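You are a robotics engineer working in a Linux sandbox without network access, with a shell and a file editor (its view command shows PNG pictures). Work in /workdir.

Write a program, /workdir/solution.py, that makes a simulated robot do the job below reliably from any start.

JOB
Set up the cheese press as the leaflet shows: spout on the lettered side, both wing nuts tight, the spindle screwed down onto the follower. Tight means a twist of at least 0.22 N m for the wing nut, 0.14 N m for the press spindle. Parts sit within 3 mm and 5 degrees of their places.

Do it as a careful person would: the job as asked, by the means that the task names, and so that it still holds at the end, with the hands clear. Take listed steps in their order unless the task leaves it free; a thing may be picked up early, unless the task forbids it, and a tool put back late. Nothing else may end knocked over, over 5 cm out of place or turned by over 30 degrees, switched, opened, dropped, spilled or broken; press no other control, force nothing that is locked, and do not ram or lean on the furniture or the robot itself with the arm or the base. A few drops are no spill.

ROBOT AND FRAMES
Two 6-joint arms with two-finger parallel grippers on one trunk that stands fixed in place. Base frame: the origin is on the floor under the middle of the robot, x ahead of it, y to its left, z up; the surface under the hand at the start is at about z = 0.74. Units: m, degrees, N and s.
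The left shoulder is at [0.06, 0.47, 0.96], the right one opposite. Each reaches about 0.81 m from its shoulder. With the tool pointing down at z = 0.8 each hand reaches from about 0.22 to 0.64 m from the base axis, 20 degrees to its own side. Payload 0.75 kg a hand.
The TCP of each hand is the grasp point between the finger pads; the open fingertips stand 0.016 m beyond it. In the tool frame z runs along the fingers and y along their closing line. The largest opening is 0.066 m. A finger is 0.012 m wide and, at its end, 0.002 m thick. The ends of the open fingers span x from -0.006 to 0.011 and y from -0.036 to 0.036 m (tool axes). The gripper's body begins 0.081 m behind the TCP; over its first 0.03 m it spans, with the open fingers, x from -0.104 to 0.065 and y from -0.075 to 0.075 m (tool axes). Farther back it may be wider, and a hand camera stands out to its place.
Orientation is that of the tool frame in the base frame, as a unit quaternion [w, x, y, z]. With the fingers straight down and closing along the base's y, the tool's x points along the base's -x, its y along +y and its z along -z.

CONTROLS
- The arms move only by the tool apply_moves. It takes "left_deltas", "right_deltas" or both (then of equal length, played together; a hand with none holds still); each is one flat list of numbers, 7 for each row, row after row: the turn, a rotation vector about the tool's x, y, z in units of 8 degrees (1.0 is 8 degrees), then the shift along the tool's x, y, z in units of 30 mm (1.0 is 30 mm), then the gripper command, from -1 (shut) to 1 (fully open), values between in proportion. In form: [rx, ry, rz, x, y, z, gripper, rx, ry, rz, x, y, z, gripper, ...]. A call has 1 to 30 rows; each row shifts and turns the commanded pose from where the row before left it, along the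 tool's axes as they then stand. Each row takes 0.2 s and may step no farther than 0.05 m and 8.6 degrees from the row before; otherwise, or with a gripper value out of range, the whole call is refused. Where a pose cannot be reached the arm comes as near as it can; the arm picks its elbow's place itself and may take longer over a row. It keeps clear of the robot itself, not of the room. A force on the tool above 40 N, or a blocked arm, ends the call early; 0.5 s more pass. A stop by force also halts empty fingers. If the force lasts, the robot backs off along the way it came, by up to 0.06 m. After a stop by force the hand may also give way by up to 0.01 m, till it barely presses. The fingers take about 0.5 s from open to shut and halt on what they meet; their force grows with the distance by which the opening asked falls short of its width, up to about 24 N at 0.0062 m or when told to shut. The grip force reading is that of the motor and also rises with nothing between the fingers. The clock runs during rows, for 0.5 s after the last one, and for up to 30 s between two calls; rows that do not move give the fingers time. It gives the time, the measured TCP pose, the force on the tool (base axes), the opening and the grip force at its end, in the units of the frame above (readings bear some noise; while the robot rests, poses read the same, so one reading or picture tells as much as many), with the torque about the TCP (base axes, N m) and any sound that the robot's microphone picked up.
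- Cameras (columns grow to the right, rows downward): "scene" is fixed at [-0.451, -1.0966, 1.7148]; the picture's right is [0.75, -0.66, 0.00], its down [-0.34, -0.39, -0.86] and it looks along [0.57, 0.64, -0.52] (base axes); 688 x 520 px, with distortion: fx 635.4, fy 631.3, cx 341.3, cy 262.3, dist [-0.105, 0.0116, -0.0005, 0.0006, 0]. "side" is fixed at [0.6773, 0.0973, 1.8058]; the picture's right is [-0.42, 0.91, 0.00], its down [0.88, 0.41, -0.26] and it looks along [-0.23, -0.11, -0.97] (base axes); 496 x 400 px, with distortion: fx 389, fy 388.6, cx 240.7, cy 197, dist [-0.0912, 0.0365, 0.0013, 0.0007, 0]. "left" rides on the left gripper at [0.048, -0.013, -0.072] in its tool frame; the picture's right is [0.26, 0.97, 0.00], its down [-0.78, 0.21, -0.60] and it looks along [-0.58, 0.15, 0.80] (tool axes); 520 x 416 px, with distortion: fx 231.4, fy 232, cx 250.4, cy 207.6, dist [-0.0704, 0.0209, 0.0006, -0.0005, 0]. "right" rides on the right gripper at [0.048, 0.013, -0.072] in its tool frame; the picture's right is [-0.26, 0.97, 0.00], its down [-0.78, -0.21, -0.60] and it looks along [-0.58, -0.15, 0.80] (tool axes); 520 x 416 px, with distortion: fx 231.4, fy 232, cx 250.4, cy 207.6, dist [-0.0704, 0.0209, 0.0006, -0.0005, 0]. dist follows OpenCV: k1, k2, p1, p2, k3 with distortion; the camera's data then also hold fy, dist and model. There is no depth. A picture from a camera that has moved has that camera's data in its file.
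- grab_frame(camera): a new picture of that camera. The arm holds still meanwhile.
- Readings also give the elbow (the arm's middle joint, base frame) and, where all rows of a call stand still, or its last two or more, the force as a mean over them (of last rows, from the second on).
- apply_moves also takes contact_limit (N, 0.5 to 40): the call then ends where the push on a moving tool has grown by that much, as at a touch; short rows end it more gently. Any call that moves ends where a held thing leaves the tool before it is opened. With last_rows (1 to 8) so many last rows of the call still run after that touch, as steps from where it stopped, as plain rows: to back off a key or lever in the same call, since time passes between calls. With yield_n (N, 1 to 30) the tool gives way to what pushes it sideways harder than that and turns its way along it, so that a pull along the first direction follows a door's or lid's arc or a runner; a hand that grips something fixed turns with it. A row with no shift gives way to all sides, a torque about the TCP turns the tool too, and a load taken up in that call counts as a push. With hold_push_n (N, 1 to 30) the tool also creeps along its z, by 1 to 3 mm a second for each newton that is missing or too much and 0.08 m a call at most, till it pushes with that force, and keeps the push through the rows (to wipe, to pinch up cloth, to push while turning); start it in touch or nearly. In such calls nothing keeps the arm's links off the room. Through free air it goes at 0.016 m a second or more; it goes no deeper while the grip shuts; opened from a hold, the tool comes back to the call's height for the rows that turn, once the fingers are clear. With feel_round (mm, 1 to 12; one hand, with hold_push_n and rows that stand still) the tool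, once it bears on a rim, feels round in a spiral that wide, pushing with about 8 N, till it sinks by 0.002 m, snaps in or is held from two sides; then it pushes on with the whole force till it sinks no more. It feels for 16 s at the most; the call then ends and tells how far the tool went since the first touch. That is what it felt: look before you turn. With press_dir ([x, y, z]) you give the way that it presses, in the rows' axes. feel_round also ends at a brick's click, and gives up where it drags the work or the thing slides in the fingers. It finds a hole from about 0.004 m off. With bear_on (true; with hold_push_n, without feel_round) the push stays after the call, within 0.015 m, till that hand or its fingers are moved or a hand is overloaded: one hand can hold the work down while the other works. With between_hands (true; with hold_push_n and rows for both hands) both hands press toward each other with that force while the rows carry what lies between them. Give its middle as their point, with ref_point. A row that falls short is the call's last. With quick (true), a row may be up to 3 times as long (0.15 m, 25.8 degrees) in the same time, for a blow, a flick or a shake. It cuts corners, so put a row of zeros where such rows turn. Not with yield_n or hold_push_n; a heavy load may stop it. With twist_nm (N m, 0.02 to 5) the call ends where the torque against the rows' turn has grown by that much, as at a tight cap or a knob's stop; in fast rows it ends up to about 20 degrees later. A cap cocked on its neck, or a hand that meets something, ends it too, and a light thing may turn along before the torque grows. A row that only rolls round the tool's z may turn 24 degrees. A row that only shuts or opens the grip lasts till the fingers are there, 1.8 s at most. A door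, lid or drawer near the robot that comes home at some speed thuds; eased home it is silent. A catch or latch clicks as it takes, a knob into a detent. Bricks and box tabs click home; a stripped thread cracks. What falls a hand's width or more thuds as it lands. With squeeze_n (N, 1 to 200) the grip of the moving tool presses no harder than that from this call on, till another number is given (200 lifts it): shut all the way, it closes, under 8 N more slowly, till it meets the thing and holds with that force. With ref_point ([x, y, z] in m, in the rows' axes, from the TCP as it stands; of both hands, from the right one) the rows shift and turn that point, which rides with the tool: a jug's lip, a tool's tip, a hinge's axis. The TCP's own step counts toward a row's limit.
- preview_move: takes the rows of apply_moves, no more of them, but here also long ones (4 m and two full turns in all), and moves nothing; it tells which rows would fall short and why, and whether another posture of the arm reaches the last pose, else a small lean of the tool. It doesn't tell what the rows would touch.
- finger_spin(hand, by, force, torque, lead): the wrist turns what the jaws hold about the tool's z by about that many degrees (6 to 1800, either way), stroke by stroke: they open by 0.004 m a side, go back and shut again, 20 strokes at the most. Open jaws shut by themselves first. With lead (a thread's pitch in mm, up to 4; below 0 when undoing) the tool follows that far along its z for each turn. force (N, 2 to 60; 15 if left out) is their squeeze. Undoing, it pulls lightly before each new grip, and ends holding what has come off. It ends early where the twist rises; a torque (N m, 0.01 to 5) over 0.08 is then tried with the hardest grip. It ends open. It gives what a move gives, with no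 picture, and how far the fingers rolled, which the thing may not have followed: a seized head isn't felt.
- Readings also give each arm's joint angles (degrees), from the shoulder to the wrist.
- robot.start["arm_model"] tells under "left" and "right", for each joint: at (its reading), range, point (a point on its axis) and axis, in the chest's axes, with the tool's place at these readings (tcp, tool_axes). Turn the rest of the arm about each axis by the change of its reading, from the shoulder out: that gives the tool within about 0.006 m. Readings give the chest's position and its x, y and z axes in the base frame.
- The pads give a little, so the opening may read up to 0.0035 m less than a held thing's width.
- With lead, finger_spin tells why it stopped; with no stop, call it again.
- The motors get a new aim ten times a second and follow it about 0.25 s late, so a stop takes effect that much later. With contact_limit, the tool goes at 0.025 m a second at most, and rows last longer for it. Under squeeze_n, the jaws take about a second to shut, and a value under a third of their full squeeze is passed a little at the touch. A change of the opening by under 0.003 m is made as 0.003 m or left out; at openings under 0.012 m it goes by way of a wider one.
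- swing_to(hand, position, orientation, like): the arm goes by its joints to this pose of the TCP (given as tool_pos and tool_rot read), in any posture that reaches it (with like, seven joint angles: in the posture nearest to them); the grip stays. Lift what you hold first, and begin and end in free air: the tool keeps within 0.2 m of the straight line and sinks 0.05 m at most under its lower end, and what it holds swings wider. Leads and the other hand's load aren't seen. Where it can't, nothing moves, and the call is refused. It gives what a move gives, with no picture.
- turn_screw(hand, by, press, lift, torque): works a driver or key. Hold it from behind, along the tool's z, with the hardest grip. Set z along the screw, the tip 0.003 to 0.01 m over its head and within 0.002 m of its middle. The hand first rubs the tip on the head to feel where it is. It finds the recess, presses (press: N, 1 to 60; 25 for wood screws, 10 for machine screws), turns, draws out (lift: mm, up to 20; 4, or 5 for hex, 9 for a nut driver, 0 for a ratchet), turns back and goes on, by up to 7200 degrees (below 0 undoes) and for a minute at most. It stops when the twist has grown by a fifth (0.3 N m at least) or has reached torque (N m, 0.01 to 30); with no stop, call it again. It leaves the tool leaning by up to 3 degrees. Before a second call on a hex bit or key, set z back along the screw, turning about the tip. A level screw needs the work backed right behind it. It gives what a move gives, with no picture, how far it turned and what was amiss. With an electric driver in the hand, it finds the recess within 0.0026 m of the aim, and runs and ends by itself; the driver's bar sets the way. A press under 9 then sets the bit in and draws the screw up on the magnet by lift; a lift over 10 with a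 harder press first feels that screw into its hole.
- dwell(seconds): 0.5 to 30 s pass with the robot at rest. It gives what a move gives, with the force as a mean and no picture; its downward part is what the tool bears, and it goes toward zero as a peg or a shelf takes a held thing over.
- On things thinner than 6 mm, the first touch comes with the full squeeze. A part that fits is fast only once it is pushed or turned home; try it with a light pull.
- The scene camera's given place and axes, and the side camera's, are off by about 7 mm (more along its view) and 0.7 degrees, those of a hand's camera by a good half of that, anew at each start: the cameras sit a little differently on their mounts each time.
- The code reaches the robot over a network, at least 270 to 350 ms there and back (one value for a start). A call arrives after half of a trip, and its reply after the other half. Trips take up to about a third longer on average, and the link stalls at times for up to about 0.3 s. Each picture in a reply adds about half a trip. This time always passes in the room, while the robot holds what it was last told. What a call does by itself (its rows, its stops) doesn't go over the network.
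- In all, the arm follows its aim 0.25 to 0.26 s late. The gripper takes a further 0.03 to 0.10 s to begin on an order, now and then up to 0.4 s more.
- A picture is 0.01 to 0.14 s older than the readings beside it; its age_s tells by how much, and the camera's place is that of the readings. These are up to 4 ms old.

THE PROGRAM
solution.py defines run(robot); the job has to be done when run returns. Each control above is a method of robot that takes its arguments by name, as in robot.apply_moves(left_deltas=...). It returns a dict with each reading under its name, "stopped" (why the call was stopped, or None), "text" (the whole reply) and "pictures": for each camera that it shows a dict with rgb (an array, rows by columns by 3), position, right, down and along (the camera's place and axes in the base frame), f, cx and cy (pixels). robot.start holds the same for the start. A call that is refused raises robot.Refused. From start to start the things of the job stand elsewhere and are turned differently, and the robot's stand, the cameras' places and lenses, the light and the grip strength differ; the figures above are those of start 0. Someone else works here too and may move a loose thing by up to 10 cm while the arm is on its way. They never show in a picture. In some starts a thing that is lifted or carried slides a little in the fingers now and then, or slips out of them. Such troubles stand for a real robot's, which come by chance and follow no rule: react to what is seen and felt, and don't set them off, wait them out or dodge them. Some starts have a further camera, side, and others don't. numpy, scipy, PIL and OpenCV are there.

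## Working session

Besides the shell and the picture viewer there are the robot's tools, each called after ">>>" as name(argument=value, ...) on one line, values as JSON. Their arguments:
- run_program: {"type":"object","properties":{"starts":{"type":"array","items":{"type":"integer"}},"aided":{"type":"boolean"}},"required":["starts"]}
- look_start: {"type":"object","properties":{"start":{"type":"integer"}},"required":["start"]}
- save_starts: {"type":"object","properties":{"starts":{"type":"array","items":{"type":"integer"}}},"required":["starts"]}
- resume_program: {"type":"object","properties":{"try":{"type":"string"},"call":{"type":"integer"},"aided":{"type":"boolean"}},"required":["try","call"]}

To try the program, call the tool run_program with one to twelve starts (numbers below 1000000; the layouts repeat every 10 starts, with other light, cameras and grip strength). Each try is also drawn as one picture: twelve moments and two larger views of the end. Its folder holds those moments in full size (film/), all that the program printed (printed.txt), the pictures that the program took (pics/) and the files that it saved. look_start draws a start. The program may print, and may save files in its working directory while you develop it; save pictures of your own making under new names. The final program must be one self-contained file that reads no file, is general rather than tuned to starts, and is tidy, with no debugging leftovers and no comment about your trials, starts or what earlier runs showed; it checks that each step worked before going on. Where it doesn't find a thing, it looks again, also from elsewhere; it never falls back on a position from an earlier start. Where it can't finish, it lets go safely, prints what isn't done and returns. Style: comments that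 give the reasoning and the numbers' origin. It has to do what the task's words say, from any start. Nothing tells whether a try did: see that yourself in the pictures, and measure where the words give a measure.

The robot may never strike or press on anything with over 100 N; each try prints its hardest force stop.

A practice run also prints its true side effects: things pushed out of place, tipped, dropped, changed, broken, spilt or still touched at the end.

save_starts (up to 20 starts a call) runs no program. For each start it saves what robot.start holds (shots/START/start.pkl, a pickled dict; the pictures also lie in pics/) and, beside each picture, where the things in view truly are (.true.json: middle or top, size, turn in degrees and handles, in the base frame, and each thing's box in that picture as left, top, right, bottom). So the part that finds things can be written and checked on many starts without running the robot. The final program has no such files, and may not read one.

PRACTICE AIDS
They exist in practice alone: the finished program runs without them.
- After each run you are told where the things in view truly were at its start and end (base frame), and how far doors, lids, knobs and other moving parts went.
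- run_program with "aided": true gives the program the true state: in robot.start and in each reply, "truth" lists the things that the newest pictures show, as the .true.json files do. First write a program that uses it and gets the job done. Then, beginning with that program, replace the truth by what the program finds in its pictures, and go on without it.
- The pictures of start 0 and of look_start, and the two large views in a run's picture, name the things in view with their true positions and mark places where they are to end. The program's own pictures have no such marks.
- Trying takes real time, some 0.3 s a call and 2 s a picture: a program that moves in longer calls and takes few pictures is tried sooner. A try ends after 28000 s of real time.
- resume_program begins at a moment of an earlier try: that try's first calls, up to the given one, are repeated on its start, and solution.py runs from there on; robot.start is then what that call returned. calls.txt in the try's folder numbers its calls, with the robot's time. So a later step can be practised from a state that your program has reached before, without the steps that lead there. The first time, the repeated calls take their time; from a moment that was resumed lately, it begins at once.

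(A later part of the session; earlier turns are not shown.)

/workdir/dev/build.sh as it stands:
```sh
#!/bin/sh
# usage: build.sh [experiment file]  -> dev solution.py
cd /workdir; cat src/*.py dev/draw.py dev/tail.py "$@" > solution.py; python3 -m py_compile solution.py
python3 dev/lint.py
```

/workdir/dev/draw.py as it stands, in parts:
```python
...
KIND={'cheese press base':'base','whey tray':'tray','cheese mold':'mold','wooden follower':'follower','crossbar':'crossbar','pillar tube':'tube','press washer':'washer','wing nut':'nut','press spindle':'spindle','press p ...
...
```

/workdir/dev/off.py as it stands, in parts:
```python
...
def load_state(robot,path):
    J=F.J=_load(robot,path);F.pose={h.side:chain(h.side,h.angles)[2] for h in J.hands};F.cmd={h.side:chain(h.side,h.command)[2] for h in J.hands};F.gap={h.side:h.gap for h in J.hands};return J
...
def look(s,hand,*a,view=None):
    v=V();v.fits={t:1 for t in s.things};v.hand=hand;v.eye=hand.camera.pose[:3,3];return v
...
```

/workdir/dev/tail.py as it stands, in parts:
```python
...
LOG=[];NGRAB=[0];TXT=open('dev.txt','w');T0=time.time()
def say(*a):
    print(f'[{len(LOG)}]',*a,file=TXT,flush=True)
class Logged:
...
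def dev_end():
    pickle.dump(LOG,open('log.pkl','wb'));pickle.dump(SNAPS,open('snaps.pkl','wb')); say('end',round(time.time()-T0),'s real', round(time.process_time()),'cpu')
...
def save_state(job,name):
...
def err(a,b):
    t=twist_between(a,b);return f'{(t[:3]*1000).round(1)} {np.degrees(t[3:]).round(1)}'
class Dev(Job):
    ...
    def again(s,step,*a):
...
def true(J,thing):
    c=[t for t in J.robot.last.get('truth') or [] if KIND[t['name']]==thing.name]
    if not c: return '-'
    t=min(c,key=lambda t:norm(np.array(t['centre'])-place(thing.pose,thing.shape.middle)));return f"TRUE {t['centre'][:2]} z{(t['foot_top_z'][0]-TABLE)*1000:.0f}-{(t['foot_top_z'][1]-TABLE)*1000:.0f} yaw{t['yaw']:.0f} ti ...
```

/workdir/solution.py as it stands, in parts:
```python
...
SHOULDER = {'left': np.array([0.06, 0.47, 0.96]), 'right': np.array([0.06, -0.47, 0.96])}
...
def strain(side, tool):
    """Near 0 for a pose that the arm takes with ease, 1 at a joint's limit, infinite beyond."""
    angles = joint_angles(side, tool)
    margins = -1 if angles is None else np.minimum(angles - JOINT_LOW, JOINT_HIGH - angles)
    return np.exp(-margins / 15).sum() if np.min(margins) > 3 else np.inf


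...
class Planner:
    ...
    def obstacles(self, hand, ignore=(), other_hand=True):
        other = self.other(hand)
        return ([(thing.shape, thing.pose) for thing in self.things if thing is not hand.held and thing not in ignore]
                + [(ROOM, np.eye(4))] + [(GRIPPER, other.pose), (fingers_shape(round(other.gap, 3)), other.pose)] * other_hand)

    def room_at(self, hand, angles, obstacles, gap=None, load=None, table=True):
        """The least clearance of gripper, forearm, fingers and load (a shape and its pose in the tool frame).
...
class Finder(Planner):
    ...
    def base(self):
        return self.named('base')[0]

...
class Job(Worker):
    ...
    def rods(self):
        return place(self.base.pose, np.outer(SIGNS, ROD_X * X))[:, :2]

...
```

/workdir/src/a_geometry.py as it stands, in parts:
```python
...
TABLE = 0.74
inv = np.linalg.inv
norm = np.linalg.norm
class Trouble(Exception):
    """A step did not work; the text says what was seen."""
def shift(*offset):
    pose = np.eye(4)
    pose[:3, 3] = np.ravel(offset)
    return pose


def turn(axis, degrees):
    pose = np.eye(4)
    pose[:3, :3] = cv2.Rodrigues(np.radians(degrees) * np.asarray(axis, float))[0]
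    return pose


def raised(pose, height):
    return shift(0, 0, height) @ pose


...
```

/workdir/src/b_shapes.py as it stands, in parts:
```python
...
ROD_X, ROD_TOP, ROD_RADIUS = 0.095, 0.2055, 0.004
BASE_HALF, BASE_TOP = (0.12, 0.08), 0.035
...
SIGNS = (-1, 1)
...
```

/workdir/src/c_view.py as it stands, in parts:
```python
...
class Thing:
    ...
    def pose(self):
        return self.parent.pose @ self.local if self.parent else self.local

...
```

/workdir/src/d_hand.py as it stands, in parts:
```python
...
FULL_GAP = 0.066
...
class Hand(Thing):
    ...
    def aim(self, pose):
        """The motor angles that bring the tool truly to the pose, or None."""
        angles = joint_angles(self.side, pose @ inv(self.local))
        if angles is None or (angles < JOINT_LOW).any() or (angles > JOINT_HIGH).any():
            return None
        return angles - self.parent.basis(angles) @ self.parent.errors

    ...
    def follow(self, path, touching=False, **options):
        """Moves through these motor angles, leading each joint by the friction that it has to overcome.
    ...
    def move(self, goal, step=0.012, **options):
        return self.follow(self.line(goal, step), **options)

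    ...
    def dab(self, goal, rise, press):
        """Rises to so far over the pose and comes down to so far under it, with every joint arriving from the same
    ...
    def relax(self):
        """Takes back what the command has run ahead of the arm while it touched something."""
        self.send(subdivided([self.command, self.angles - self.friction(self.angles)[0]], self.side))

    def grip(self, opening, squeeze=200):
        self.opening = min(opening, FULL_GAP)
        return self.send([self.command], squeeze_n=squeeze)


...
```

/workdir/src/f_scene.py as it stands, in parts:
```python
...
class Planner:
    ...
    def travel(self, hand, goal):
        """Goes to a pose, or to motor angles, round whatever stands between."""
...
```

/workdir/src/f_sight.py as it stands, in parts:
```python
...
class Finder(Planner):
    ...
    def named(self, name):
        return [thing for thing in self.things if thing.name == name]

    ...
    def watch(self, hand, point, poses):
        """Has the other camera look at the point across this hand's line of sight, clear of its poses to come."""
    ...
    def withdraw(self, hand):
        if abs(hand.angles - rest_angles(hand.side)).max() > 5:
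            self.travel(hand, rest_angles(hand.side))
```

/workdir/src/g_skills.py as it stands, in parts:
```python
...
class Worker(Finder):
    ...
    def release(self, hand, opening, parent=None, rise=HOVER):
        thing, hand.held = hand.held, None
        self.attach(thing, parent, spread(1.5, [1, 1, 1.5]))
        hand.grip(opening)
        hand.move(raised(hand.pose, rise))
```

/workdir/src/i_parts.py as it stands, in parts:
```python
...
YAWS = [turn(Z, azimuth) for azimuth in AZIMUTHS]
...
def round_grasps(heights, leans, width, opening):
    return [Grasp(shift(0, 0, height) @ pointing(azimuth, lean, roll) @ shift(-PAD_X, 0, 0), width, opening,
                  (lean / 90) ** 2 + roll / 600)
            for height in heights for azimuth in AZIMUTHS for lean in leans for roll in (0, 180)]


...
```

View /workdir/v/a.png

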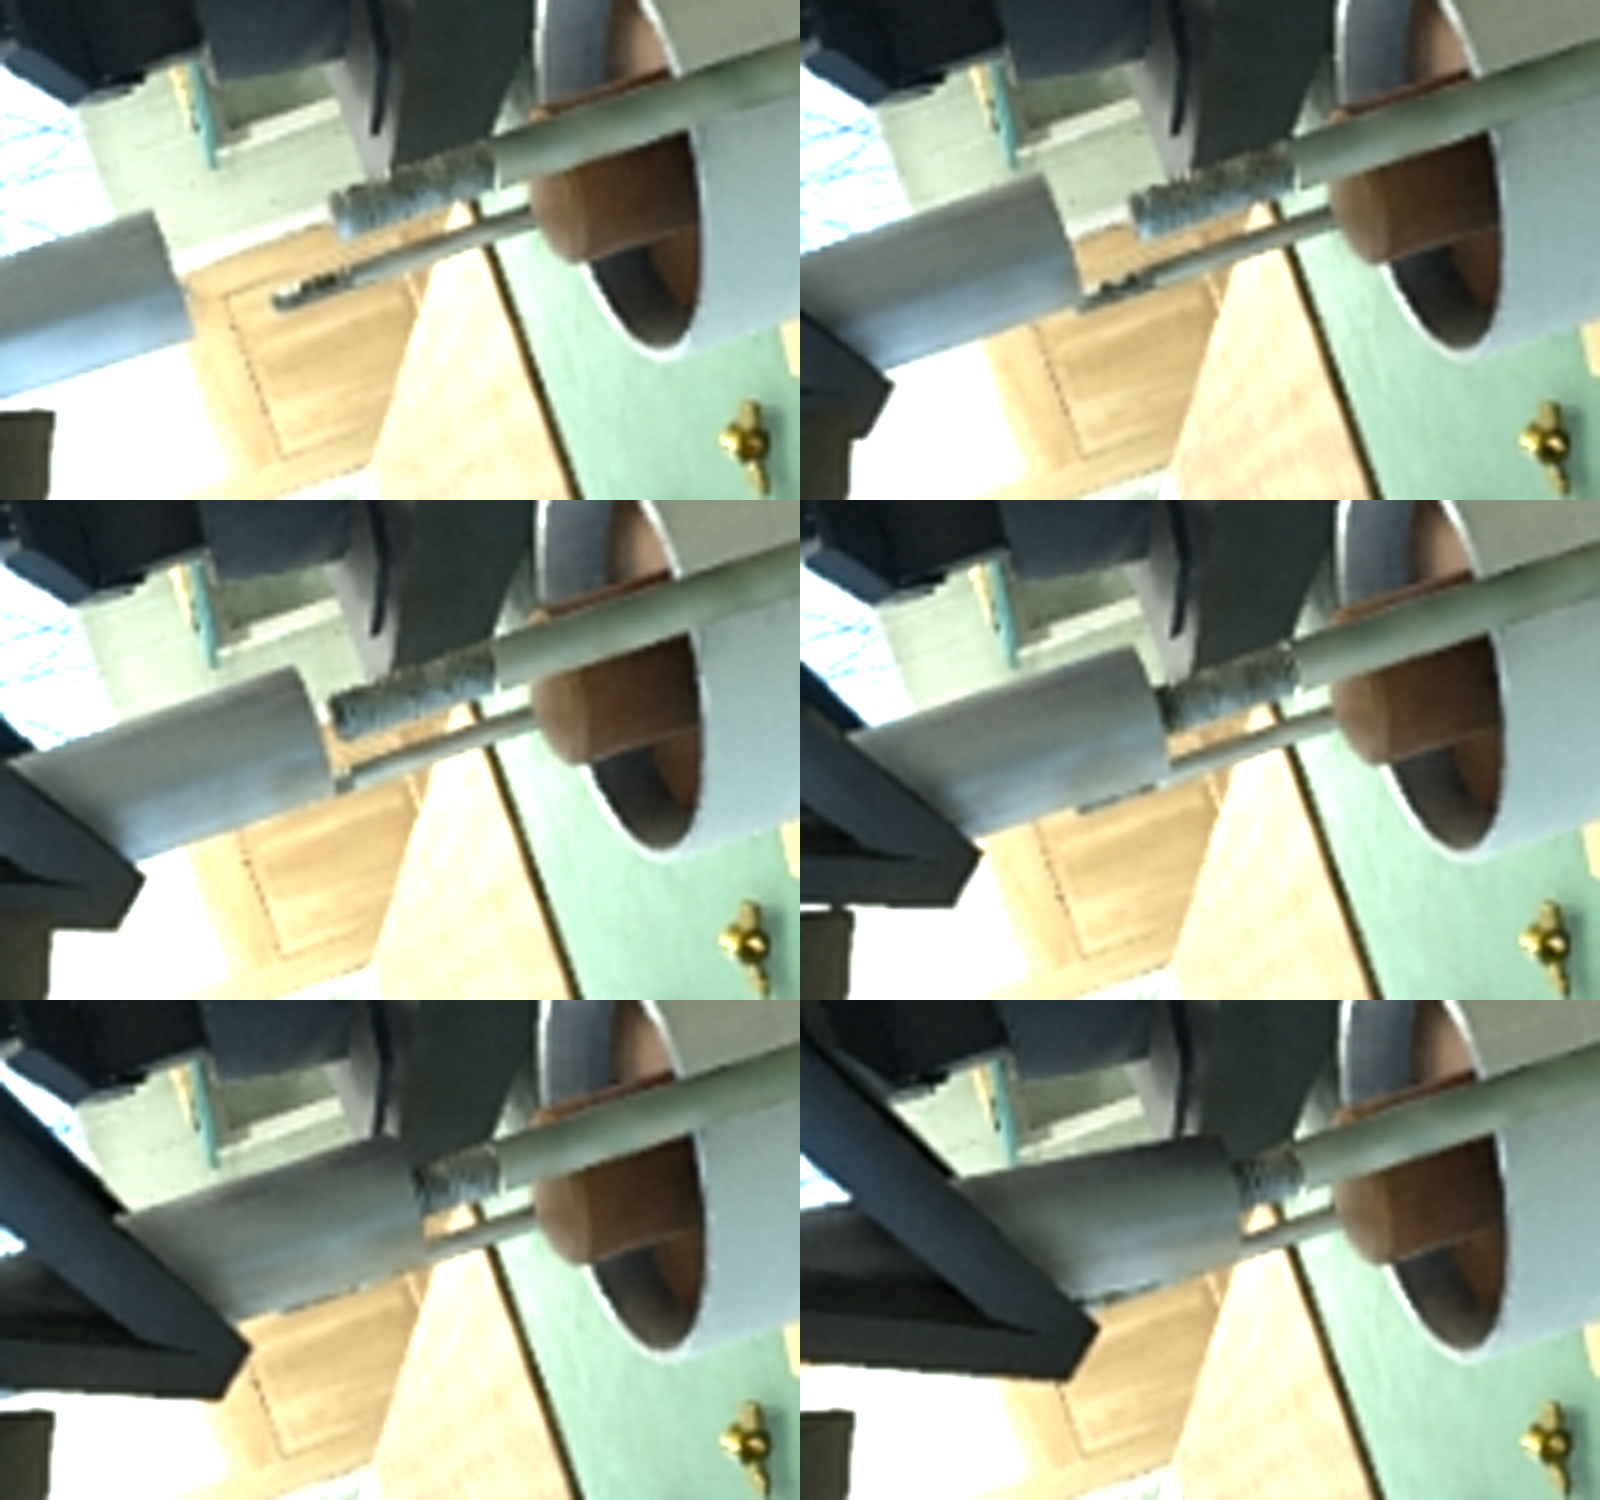

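```bash
cd /workdir; cat dev/tt.py; for r in 014 015 016; do echo == $r; python3 dev/tt.py ${r}_start20 tube 0 200 | cut -c1-170 | head -70; done
```

```text
from devlib import *
# tt.py run kinds [a b]: changes of the truth over the calls
run=os.path.basename(glob.glob(f'/workdir/runs/{sys.argv[1]}*')[0]);L=pickle.load(open(f'/workdir/runs/{run}/log.pkl','rb'));kinds=sys.argv[2].split(',');seen={}
a,b=(int(sys.argv[3]),int(sys.argv[4])) if len(sys.argv)>3 else (0,1e9)
for i,(n,k,r) in enumerate(L):
    for t in r.get('truth') or []:
        key=(KIND[t['name']],tuple(np.round(t['centre'],3)),round(t['yaw']))
        if key[0] in kinds and key not in seen:
            seen[key]=1
            if a<=i+1<=b: print(i+1,key[0],t['centre'],t['foot_top_z'],t['yaw'],t['tilt'],{x:y for x,y in t.items() if x not in('name','centre','foot_top_z','yaw','tilt','size','box','top')} if len(sys.argv)>5 else '')
== 014
1 tube [0.585, -0.22, 0.812] [0.75, 0.874] -90.0 0 
1 tube [0.585, -0.29, 0.812] [0.75, 0.874] -90.0 0 
10 tube [0.584, -0.22, 0.812] [0.75, 0.875] -93.0 1 
11 tube [0.584, -0.22, 0.85] [0.788, 0.913] -93.0 2 
13 tube [0.361, -0.037, 1.029] [0.966, 1.091] -101.0 0 
15 tube [0.36, -0.035, 1.014] [0.951, 1.076] -101.0 1 
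17 tube [0.36, -0.035, 1.011] [0.949, 1.073] -101.0 1 
18 tube [0.359, -0.036, 1.008] [0.946, 1.07] -101.0 1 
19 tube [0.36, -0.034, 1.011] [0.949, 1.074] -101.0 1 
20 tube [0.36, -0.035, 1.009] [0.947, 1.072] -101.0 1 
22 tube [0.359, -0.037, 1.003] [0.94, 1.065] -104.0 1 
24 tube [0.364, -0.036, 0.997] [0.934, 1.06] -105.0 5 
26 tube [0.368, -0.037, 0.996] [0.932, 1.059] -104.0 9 
28 tube [0.362, -0.038, 0.983] [0.92, 1.046] -107.0 4 
29 tube [0.361, -0.037, 0.982] [0.919, 1.045] -108.0 3 
31 tube [0.36, -0.036, 0.973] [0.91, 1.036] -108.0 2 
49 tube [0.585, -0.289, 0.851] [0.788, 0.913] -90.0 1 
51 tube [0.404, -0.263, 0.967] [0.915, 1.02] -2.0 47 
52 tube [0.317, -0.218, 1.031] [0.969, 1.093] 72.0 0 
54 tube [0.316, -0.218, 1.017] [0.954, 1.079] 73.0 1 
56 tube [0.316, -0.218, 1.011] [0.949, 1.074] 73.0 1 
58 tube [0.322, -0.226, 1.008] [0.944, 1.071] 70.0 6 
59 tube [0.322, -0.227, 1.008] [0.944, 1.071] 70.0 6 
60 tube [0.32, -0.226, 1.008] [0.945, 1.071] 82.0 6 
62 tube [0.322, -0.228, 1.008] [0.944, 1.071] 82.0 8 
64 tube [0.32, -0.235, 1.006] [0.942, 1.069] 81.0 12 
66 tube [0.322, -0.236, 1.005] [0.942, 1.069] 83.0 13 
68 tube [0.322, -0.236, 1.005] [0.942, 1.069] 84.0 13 
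69 tube [0.322, -0.236, 1.003] [0.939, 1.067] 83.0 15 
70 tube [0.323, -0.237, 1.002] [0.939, 1.066] 83.0 17 
71 tube [0.323, -0.238, 1.001] [0.938, 1.065] 82.0 18 
== 015
1 tube [0.585, -0.22, 0.812] [0.75, 0.874] -90.0 0 
1 tube [0.585, -0.29, 0.812] [0.75, 0.874] -90.0 0 
12 tube [0.582, -0.221, 0.812] [0.75, 0.875] -96.0 1 
12 tube [0.584, -0.291, 0.812] [0.75, 0.874] -90.0 0 
13 tube [0.582, -0.223, 0.849] [0.786, 0.911] -97.0 1 
13 tube [0.583, -0.291, 0.812] [0.75, 0.874] -89.0 0 
15 tube [0.358, -0.035, 1.032] [0.969, 1.094] -116.0 2 
20 tube [0.358, -0.035, 1.018] [0.955, 1.08] -116.0 0 
21 tube [0.359, -0.035, 1.016] [0.953, 1.078] -116.0 1 
24 tube [0.358, -0.035, 1.013] [0.95, 1.075] -116.0 0 
25 tube [0.359, -0.035, 1.009] [0.947, 1.072] -116.0 0 
26 tube [0.359, -0.035, 1.011] [0.949, 1.074] -116.0 0 
30 tube [0.36, -0.034, 1.008] [0.945, 1.07] -118.0 1 
33 tube [0.359, -0.034, 1.019] [0.957, 1.082] -118.0 2 
34 tube [0.359, -0.034, 1.016] [0.953, 1.079] -118.0 2 
37 tube [0.359, -0.035, 1.007] [0.944, 1.069] -118.0 1 
38 tube [0.36, -0.034, 1.01] [0.948, 1.072] -118.0 1 
39 tube [0.359, -0.034, 1.009] [0.946, 1.071] -118.0 1 
40 tube [0.359, -0.033, 1.011] [0.949, 1.074] -118.0 0 
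43 tube [0.359, -0.034, 1.008] [0.945, 1.07] -118.0 1 
45 tube [0.359, -0.033, 1.009] [0.947, 1.072] -118.0 1 
46 tube [0.359, -0.034, 1.014] [0.952, 1.077] -118.0 1 
47 tube [0.358, -0.035, 1.014] [0.952, 1.077] -118.0 0 
48 tube [0.359, -0.034, 1.017] [0.954, 1.079] -118.0 1 
51 tube [0.359, -0.034, 1.012] [0.95, 1.074] -118.0 1 
52 tube [0.358, -0.035, 1.009] [0.947, 1.072] -118.0 1 
53 tube [0.358, -0.035, 1.01] [0.948, 1.073] -118.0 1 
54 tube [0.359, -0.034, 1.01] [0.948, 1.072] -118.0 1 
57 tube [0.359, -0.034, 1.008] [0.945, 1.07] -117.0 1 
60 tube [0.358, -0.035, 1.016] [0.954, 1.079] -118.0 1 
63 tube [0.358, -0.034, 1.012] [0.949, 1.074] -118.0 1 
64 tube [0.359, -0.034, 1.011] [0.949, 1.073] -118.0 1 
66 tube [0.359, -0.035, 1.011] [0.948, 1.073] -118.0 1 
71 tube [0.359, -0.033, 1.008] [0.946, 1.071] -118.0 1 
72 tube [0.359, -0.035, 1.015] [0.953, 1.078] -118.0 0 
75 tube [0.36, -0.035, 1.012] [0.95, 1.074] -118.0 0 
84 tube [0.359, -0.035, 1.017] [0.955, 1.08] -118.0 1 
87 tube [0.36, -0.035, 1.009] [0.947, 1.072] -118.0 0 
88 tube [0.359, -0.035, 1.01] [0.947, 1.072] -118.0 0 
93 tube [0.36, -0.033, 1.009] [0.947, 1.072] -118.0 0 
== 016
1 tube [0.585, -0.22, 0.812] [0.75, 0.874] -90.0 0 
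1 tube [0.585, -0.29, 0.812] [0.75, 0.874] -90.0 0 
11 tube [0.584, -0.22, 0.812] [0.75, 0.875] -97.0 1 
12 tube [0.582, -0.221, 0.846] [0.784, 0.909] -97.0 1 
12 tube [0.583, -0.291, 0.812] [0.75, 0.874] -89.0 0 
14 tube [0.357, -0.034, 1.032] [0.97, 1.095] -116.0 3 
16 tube [0.357, -0.034, 1.033] [0.97, 1.095] -116.0 3 
18 tube [0.359, -0.035, 1.019] [0.956, 1.081] -117.0 0 
21 tube [0.358, -0.034, 1.009] [0.947, 1.072] -118.0 0 
24 tube [0.358, -0.035, 1.008] [0.945, 1.07] -118.0 0 
27 tube [0.36, -0.037, 1.005] [0.943, 1.068] -119.0 1 
30 tube [0.361, -0.038, 1.003] [0.94, 1.065] -119.0 2 
33 tube [0.362, -0.038, 1.003] [0.94, 1.065] -118.0 3 
34 tube [0.362, -0.037, 1.002] [0.94, 1.065] -119.0 3 
37 tube [0.363, -0.037, 1.002] [0.939, 1.065] -119.0 3 
38 tube [0.359, -0.036, 1.002] [0.94, 1.065] -119.0 1 
41 tube [0.359, -0.035, 1.002] [0.94, 1.065] -119.0 1 
42 tube [0.36, -0.035, 1.002] [0.939, 1.064] -119.0 1 
46 tube [0.36, -0.035, 1.002] [0.939, 1.064] -120.0 1 
50 tube [0.36, -0.034, 1.002] [0.939, 1.064] -120.0 2 
52 tube [0.36, -0.034, 1.001] [0.939, 1.064] -120.0 2 
53 tube [0.36, -0.033, 1.001] [0.939, 1.064] -120.0 3 
54 tube [0.36, -0.034, 1.001] [0.939, 1.064] -121.0 2 
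73 tube [0.584, -0.289, 0.812] [0.75, 0.875] -86.0 0 
74 tube [0.583, -0.289, 0.848] [0.785, 0.91] -86.0 1 
76 tube [0.408, -0.263, 0.95] [0.903, 0.997] 3.0 54 
77 tube [0.318, -0.219, 1.03] [0.967, 1.092] 81.0 3 
78 tube [0.317, -0.219, 1.03] [0.967, 1.092] 81.0 3 
82 tube [0.316, -0.221, 1.018] [0.955, 1.08] 80.0 1 
84 tube [0.317, -0.221, 1.018] [0.956, 1.08] 80.0 1 
85 tube [0.316, -0.22, 1.01] [0.947, 1.072] 80.0 1 
88 tube [0.311, -0.215, 1.008] [0.945, 1.07] 82.0 1 
90 tube [0.311, -0.214, 1.008] [0.945, 1.07] 82.0 1 
91 tube [0.317, -0.223, 1.004] [0.942, 1.067] 82.0 3 
94 tube [0.318, -0.223, 1.004] [0.941, 1.067] 82.0 3 
95 tube [0.317, -0.218, 1.004] [0.941, 1.066] 82.0 3 
97 tube [0.314, -0.223, 1.002] [0.94, 1.065] 82.0 2 
100 tube [0.314, -0.224, 1.002] [0.939, 1.065] 81.0 3 
101 tube [0.317, -0.226, 1.001] [0.938, 1.065] 80.0 5 
103 tube [0.318, -0.227, 1.001] [0.938, 1.065] 80.0 6 
104 tube [0.319, -0.227, 1.001] [0.937, 1.064] 80.0 7 
105 tube [0.319, -0.228, 1.001] [0.937, 1.064] 79.0 7 
107 tube [0.318, -0.228, 1.001] [0.937, 1.064] 79.0 7 
108 tube [0.32, -0.229, 1.0] [0.937, 1.064] 79.0 8 
109 tube [0.319, -0.229, 1.0] [0.936, 1.064] 79.0 9 
111 tube [0.319, -0.23, 1.0] [0.936, 1.064] 79.0 9 
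112 tube [0.32, -0.231, 1.0] [0.936, 1.063] 80.0 11 
113 tube [0.319, -0.229, 1.0] [0.936, 1.063] 80.0 8 
117 tube [0.317, -0.222, 1.0] [0.937, 1.062] 79.0 2 
119 tube [0.317, -0.222, 1.0] [0.937, 1.062] 80.0 2 
120 tube [0.316, -0.222, 0.999] [0.937, 1.062] 79.0 1 
121 tube [0.319, -0.219, 0.999] [0.936, 1.062] 78.0 4 
123 tube [0.319, -0.214, 0.998] [0.935, 1.061] 76.0 8 
125 tube [0.318, -0.213, 0.998] [0.935, 1.061] 76.0 9 
127 tube [0.317, -0.213, 0.998] [0.935, 1.061] 76.0 9 
129 tube [0.318, -0.212, 0.998] [0.935, 1.061] 76.0 9 
133 tube [0.311, -0.215, 0.997] [0.934, 1.061] 81.0 7 
135 tube [0.36, -0.033, 1.001] [0.938, 1.064] -121.0 3 
135 tube [0.312, -0.215, 0.995] [0.931, 1.058] 81.0 7 
137 tube [0.361, -0.033, 1.001] [0.938, 1.064] -121.0 3 
137 tube [0.312, -0.215, 0.994] [0.931, 1.058] 80.0 7 
```

```bash
cd /workdir
cat > dev/e8.py <<'E'
def tz(J,thing):
    for n,k,r in LOG[::-1]:
        c=[t for t in r.get('truth') or [] if KIND[t['name']]==thing.name and norm(np.array(t['centre'][:2])-thing.pose[:2,3])<.04]
        if c: return c[0]['centre'][2]-TABLE-.062
    return 1
def tube(J,thing,k,top):
    hand,left=J.right,J.left;entry=ROD_TOP-BASE_TOP;tip=J.tips[k]
    G=round_grasps([0.104], range(0, 30, 6), 0.017, 0.04) if top else [g for g in round_grasps([0.047], range(48, 70, 3), 0.017, 0.04) if g.local[2,0]<0]
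    grasp,seat=J.again(J.fetch,hand,thing,G,[shift(SIGNS[k]*ROD_X,0,BASE_TOP)@y for y in YAWS],entry+.015)
    def spot(): return tip.pose@shift(0,0,-ROD_TOP)@shift(0,0,BASE_TOP)@shift(-seat[:3,3])@seat
    goal=lambda h,a=0: raised(spot(),h)@turn(Z,a)@inv(thing.local)
    def report(tag): say(tag,err(spot(),thing.pose),hand.force,hand.torque,hand.gap,true(J,thing))
    J.travel(hand,goal(entry+.02));J.look(hand,thing)
    J.watch(hand,tip.pose[:3,3],[goal(h) for h in (0,.06,.12)]);J.look(left,thing);report('hover')
    hand.move(goal(entry+.012));J.look(hand,thing);J.look(left,thing);off=np.zeros(3)
    for peck in range(10):
        hand.dab(shift(off)@goal(entry+(.003 if peck==0 else 0)),.01,.004 if peck else 0);J.look(left,thing);J.look(hand,thing);report('peck')
        if tz(J,thing)<.2035: break
        off-=(thing.pose-spot())[:3,3]*[1,1,0]*.9
    else: raise Trouble('not on')
    h=(thing.pose-spot())[2,3]
    if top:
        a=0;stall=0
        for n in range(40):
            z=tz(J,thing);h=(thing.pose-spot())[2,3];b=(25,-25)[n%2];d=.003 if z>.165 else .015
            hand.follow([hand.aim(shift(off)@goal(max(h-d*min(1,2*s),-.002),a+(b-a)*s)) for s in np.linspace(.125,1,8)],touching=True);a=b
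            if n%3==2 and z>.15: J.look(left,thing)
            report('spin')
            if hand.force[2]>8: hand.relax()
            stall=stall+1 if z-tz(J,thing)<.0005 else 0
            if stall>5 or tz(J,thing)<.037: break
        hand.move(shift(off)@goal((thing.pose-spot())[2,3]),touching=True)
    n=0;low=tz(J,thing);tries=0
    while n<45 and tz(J,thing)>.037 and tries<14:
        n+=1;z=tz(J,thing);h=(thing.pose-spot())[2,3]
        if z<low-.0015: low=z;tries=0;hand.move(shift(off)@goal(max(h-(.004 if z>.165 else .015),-.002)),.002,touching=True);report('down');continue
        tries+=1;r=.0005*np.sqrt(tries);o=r*np.array([np.cos(2.4*tries),np.sin(2.4*tries),0])
        hand.move(shift(off+o)@goal(h+.004),.002);report('lift')
        hand.move(shift(off+o)@goal(h-.003),.002,touching=True);report(f'micro {o[:2]*1000}')
        if tries%4==0: J.look(left,thing)
    hand.relax()
    if tz(J,thing)>.04:
        hand.grip(.023);p=hand.pose;report('caged')
        for n in range(6):
            r=.002+.001*n
            hand.follow([hand.aim(shift(r*np.cos(q*np.pi/3),r*np.sin(q*np.pi/3),0)@p) for q in range(12)]+[hand.aim(p)]);report('shaken')
            if tz(J,thing)<.04: break
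        J.look(left,thing)
    J.release(hand,grasp.opening,J.base,rise=.035 if top else 0.001)
    if not top: hand.move(hand.pose@shift(0,0,-.04))
    hand.grip(FULL_GAP);J.look(hand,thing)
    say('seated',err(seat,thing.local),true(J,thing));J.withdraw(left)
def run(robot):
    robot=Logged(robot);J=load_state(robot,'/workdir/runs/013_start20/near.state')
    T=sorted(J.named('tube'),key=lambda t:t.pose[1,3])
    for t,k,top in ((T[0],1,1),(T[1],0,0)):
        try: tube(J,t,k,top)
        except Exception: say(traceback.format_exc());break
    save_state(J,'tubes')
    dev_end()
E
sh dev/build.sh dev/e8.py; cat dev/off.py; grep -n KIND dev/draw.py | head -3; timeout 500 python3 dev/off.py 2500
```

```text
# loads the dev build offline with a kinematic stand-in robot; pictures are blank, so only logic is tested
import sys,os,numpy as np
os.makedirs('/tmp/off',exist_ok=True);os.chdir('/tmp/off')
exec(compile(open('/workdir/solution.py').read(),'solution.py','exec'))
class Fake:
    Refused=KeyError
    def __init__(s): s.start={};s.J=None
    def reply(s):
        r=dict(stopped=None,text='',t=0)
        for h,M in s.pose.items():
            r[h+'_tool_pos']=M[:3,3].tolist();r[h+'_tool_rot']=np.roll(Rotation.from_matrix(M[:3,:3]).as_quat(),1).tolist();q=joint_angles(h,M)
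            r[h+'_joint angles']=np.insert(q*JOINT_SIGN[h],2,0).tolist();r[h+'_finger_gap']=s.gap[h];r[h+'_wrist_force']=[0,0,0];r[h+'_ft_torque']=[0,0,0]
        return r
    def apply_moves(s,**k):
        for hand in s.J.hands:
            h=hand.side
            if h+'_deltas' in k:
                for row in np.reshape(k[h+'_deltas'],(-1,7)):
                    assert norm(row[3:6])*.03<.05 and (norm(row[:3])*8<8.6 or norm(row[:2])<1e-6 and abs(row[2])<3),row
                    s.cmd[h]=s.cmd[h]@nudged(np.eye(4),np.r_[row[3:6]*.03,np.radians(row[:3]*8)]);s.gap[h]=max(.033*(row[6]+1),s.width)
                if 'feel_round' in k: s.cmd[h]=raised(s.cmd[h],-.008)
                q=joint_angles(h,s.cmd[h]);s.pose[h]=chain(h,q+hand.friction(q)[0])[2]
        return s.reply()
F=Fake();F.width=0;_load=load_state
def load_state(robot,path):
    J=F.J=_load(robot,path);F.pose={h.side:chain(h.side,h.angles)[2] for h in J.hands};F.cmd={h.side:chain(h.side,h.command)[2] for h in J.hands};F.gap={h.side:h.gap for h in J.hands};return J
class V: pass
def look(s,hand,*a,view=None):
    v=V();v.fits={t:1 for t in s.things};v.hand=hand;v.eye=hand.camera.pose[:3,3];return v
Dev.look=look;_take=Dev.take
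def take(s,hand,thing,grasp,*a,**k): F.width=grasp.width;_take(s,hand,thing,grasp,*a,**k)
Dev.take=take
run(F);print(open('dev.txt').read()[-int(sys.argv[1]) if len(sys.argv)>1 else -2500:])
11:KIND={'cheese press base':'base','whey tray':'tray','cheese mold':'mold','wooden follower':'follower','crossbar':'crossbar','pillar tube':'tube','press washer':'washer','wing nut':'nut','press spindle':'spindle','press parts board':'board','cheese press leaflet':'leaflet'}
[0] TROUBLE no grasp for the tube
[0] TROUBLE no grasp for the tube
[0] TROUBLE no grasp for the tube
[0] Traceback (most recent call last):
  File "solution.py", line 1840, in run
  File "solution.py", line 1792, in tube
  File "solution.py", line 1770, in again
  File "solution.py", line 1547, in fetch
Trouble: no grasp for the tube

[0] CHECKPOINT tubes call 0
[0] end 11 s real 11 cpu
```

```bash
cd /workdir; cat > /tmp/q.py <<'E'
import sys,os
os.makedirs('/tmp/off',exist_ok=True);os.chdir('/tmp/off')
exec(compile(open('/workdir/solution.py').read(),'solution.py','exec'))
J=load_state(object(),'/workdir/runs/013_start20/near.state')
hand=J.right
print(J.rods(),[norm(r-SHOULDER['right'][:2]) for r in J.rods()])
for t in J.named('tube'):
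  for hgt in (.104,.112):
    for lean in range(0,40,6):
        G=round_grasps([hgt],[lean],.017,.04)
        a=[strain('right',t.pose@g.local) for g in G];b=[strain('right',raised(t.pose@g.local,.04)) for g in G]
        ends=[min(max(strain('right',J.base.pose@shift(s*ROD_X,0,BASE_TOP+h)@g.local) for h in (0,.185)) for g in G) for s in SIGNS]
        others=J.obstacles(hand,ignore=[t])
        rooms=[J.room_at(hand,hand.aim(t.pose@g.local),others,.04) for g,x in zip(G,a) if x<9 and hand.aim(t.pose@g.local) is not None]
        print(t.pose[:2,3],hgt,lean,np.round([min(a),min(b),*ends],2),np.round(max(rooms or [0]),4))
E
python3 /tmp/q.py
```

```text
[[ 0.3525 -0.0355]
 [ 0.3091 -0.2204]] [np.float64(0.5238408295861355), np.float64(0.3526119193764096)]
[ 0.579  -0.2184] 0.104 0 [0.99 1.22  inf 0.17] 0.0329
[ 0.579  -0.2184] 0.104 6 [0.58 0.64 1.   0.14] 0.0381
[ 0.579  -0.2184] 0.104 12 [0.38 0.37 0.47 0.15] 0.0381
[ 0.579  -0.2184] 0.104 18 [0.31 0.28 0.26 0.14] 0.0439
[ 0.579  -0.2184] 0.104 24 [0.31 0.26 0.23 0.14] 0.0423
[ 0.579  -0.2184] 0.104 30 [0.31 0.26 0.23 0.14] 0.0385
[ 0.579  -0.2184] 0.104 36 [0.31 0.25 0.2  0.14] 0.036
[ 0.579  -0.2184] 0.112 0 [1.02 1.31  inf 0.19] 0.0381
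[ 0.579  -0.2184] 0.112 6 [0.59 0.67 1.22 0.14] 0.0407
[ 0.579  -0.2184] 0.112 12 [0.37 0.38 0.54 0.14] 0.0388
[ 0.579  -0.2184] 0.112 18 [0.3  0.27 0.29 0.15] 0.0441
[ 0.579  -0.2184] 0.112 24 [0.3  0.25 0.23 0.15] 0.0446
[ 0.579  -0.2184] 0.112 30 [0.29 0.25 0.22 0.15] 0.0384
[ 0.579  -0.2184] 0.112 36 [0.3  0.24 0.19 0.15] 0.0315
[ 0.5792 -0.2887] 0.104 0 [0.5  0.54  inf 0.17] 0.0346
[ 0.5792 -0.2887] 0.104 6 [0.33 0.34 1.   0.14] 0.0389
[ 0.5792 -0.2887] 0.104 12 [0.26 0.23 0.47 0.15] 0.0383
[ 0.5792 -0.2887] 0.104 18 [0.25 0.21 0.26 0.14] 0.0418
[ 0.5792 -0.2887] 0.104 24 [0.25 0.21 0.23 0.14] 0.0432
[ 0.5792 -0.2887] 0.104 30 [0.25 0.21 0.23 0.14] 0.0437
[ 0.5792 -0.2887] 0.104 36 [0.26 0.21 0.2  0.14] 0.0407
[ 0.5792 -0.2887] 0.112 0 [0.5  0.56  inf 0.19] 0.0382
[ 0.5792 -0.2887] 0.112 6 [0.33 0.35 1.22 0.14] 0.041
[ 0.5792 -0.2887] 0.112 12 [0.26 0.23 0.54 0.14] 0.0409
[ 0.5792 -0.2887] 0.112 18 [0.24 0.2  0.29 0.15] 0.04
[ 0.5792 -0.2887] 0.112 24 [0.24 0.2  0.23 0.15] 0.0451
[ 0.5792 -0.2887] 0.112 30 [0.24 0.2  0.22 0.15] 0.0393
[ 0.5792 -0.2887] 0.112 36 [0.25 0.2  0.19 0.15] 0.0327
```

```bash
cd /workdir; sed -i 's/round_grasps(\[0.104\]/round_grasps([0.113]/' dev/e8.py; sh dev/build.sh dev/e8.py; timeout 500 python3 dev/off.py 100000 | cut -c1-150 | awk 'NR<14 || /Trace|Error|Trouble|TAKE|File/'
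```

```text
[0] TAKE tube right lean 24 [ 11.8098  35.4877  78.606   25.5924  50.5745 -57.9744]
[5] took 0.017 [ 0. -0. -0.] [-0. -0. -0.]
[9] hover [  0.   -0.  190.5] [-0. -0.  0.] [0 0 0] [0 0 0] 0.017 -
[11] peck [ -1.4   0.6 167.9] [-0.2  0.7  0.1] [0 0 0] [0 0 0] 0.017 -
[12] peck [  0.3  -0.5 160.9] [-0.2  0.7 -0.1] [0 0 0] [0 0 0] 0.017 -
[13] peck [ -1.    1.  160.9] [-0.2  0.7  0.2] [0 0 0] [0 0 0] 0.017 -
[14] peck [  0.9  -0.9 160.9] [-0.2  0.7 -0.1] [0 0 0] [0 0 0] 0.017 -
[15] peck [ -1.    0.9 160.9] [-0.2  0.7  0.2] [0 0 0] [0 0 0] 0.017 -
[16] peck [  1.   -0.9 160.9] [-0.2  0.7 -0.1] [0 0 0] [0 0 0] 0.017 -
[17] peck [ -1.    0.9 160.9] [-0.2  0.7  0.2] [0 0 0] [0 0 0] 0.017 -
[18] peck [  1.   -0.9 160.9] [-0.2  0.7 -0.1] [0 0 0] [0 0 0] 0.017 -
[19] peck [ -1.    0.9 160.9] [-0.2  0.7  0.2] [0 0 0] [0 0 0] 0.017 -
[20] peck [  1.   -0.9 160.9] [-0.2  0.7 -0.1] [0 0 0] [0 0 0] 0.017 -
[20] Traceback (most recent call last):
  File "solution.py", line 1840, in run
  File "solution.py", line 1803, in tube
Trouble: not on
```

```bash
cd /workdir; sed -i 's/range(0, 30, 6), 0.017/(0,), 0.017/; s/^    return 1$/    return thing.pose[2,3]-TABLE/' dev/e8.py; sh dev/build.sh dev/e8.py; timeout 500 python3 dev/off.py 100000 | cut -c1-150 | awk 'NR<8 || /Trace|Error|Trouble|TAKE|File|seated/'
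```

```text
[0] TAKE tube right lean 0 [17.6508 45.9194 56.1331  2.3852 76.5233 94.9928]
[6] took 0.017 [ 0. -0. -0.] [ 0. -0. -0.]
[10] hover [  0.   -0.1 190.5] [-0. -0.  0.] [0 0 0] [0 0 0] 0.017 -
[12] peck [  0.5  -1.6 175.3] [ 0.1 -0.5  0.2] [0 0 0] [0 0 0] 0.017 -
[13] peck [ -2.8   2.1 160.4] [-0.4  0.7  0.3] [0 0 0] [0 0 0] 0.017 -
[14] spin [  0.1  -0.3 156.6] [-0.2 -0.2 25.2] [0 0 0] [0 0 0] 0.017 -
[15] spin [ -1.4   1.5 155.2] [  0.5  -0.  -25.3] [0 0 0] [0 0 0] 0.017 -
[37] seated [ 2.  -3.3 -4. ] [-0.4 -0.7  0. ] -
[39] TAKE tube right lean 51 [  16.1756   40.9619   96.8374  100.1885   24.3682 -117.3378]
[70] seated [  1.8  -0.2 -10. ] [-0.1 -0.5  0. ] -
```

>>> resume_program(try="013_start20", call=553, aided=true)

```text
start 20: the program ran to its end; ended at 1517 s after 194 calls; force stops 0; side effects: none; picture: runs/018_start20/film.png
truly, at the start (base frame, m): cheese press base middle [0.55, 0.002, 0.843], turned -94.0 degrees; whey tray middle [0.504, 0.221, 0.75], turned -88.0 degrees; cheese mold middle [0.46, 0.389, 0.782], turned 69.0 degrees; wooden follower middle [0.605, 0.375, 0.762], turned -88.0 degrees; crossbar middle [0.355, 0.015, 0.75], turned 49.0 degrees; pillar tube middle [0.585, -0.22, 0.812], turned -90.0 degrees; press washer middle [0.473, -0.22, 0.762], turned -90.0 degrees; pillar tube middle [0.585, -0.29, 0.812], turned -90.0 degrees; press washer middle [0.473, -0.29, 0.762], turned -90.0 degrees; wing nut middle [0.663, -0.318, 0.749], turned -20.0 degrees; wing nut middle [0.4, -0.378, 0.749], turned 153.0 degrees; press spindle middle [0.639, -0.195, 0.772], turned -65.0 degrees; press parts board middle [0.53, -0.3, 0.762], turned -90.0 degrees
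truly, at the end (base frame, m): cheese press base middle [0.337, -0.129, 0.843], turned -103.0 degrees; whey tray middle [0.317, -0.122, 0.785], turned -103.0 degrees; cheese mold middle [0.337, -0.129, 0.821], turned 53.0 degrees; wooden follower middle [0.338, -0.128, 0.859], turned 61.0 degrees; crossbar middle [0.534, -0.532, 0.75], turned 0.0 degrees; pillar tube middle [0.345, -0.031, 1.002], turned 175.0 degrees; press washer middle [0.472, -0.221, 0.762], turned -90.0 degrees; pillar tube middle [0.323, -0.208, 0.785], turned 87.0 degrees; press washer middle [0.472, -0.291, 0.762], turned -90.0 degrees; wing nut middle [0.663, -0.318, 0.749], turned -20.0 degrees; wing nut middle [0.4, -0.378, 0.749], turned 153.0 degrees; press spindle middle [0.664, -0.206, 0.754], turned -46.0 degrees; press parts board middle [0.529, -0.301, 0.762], turned -90.0 degrees
```

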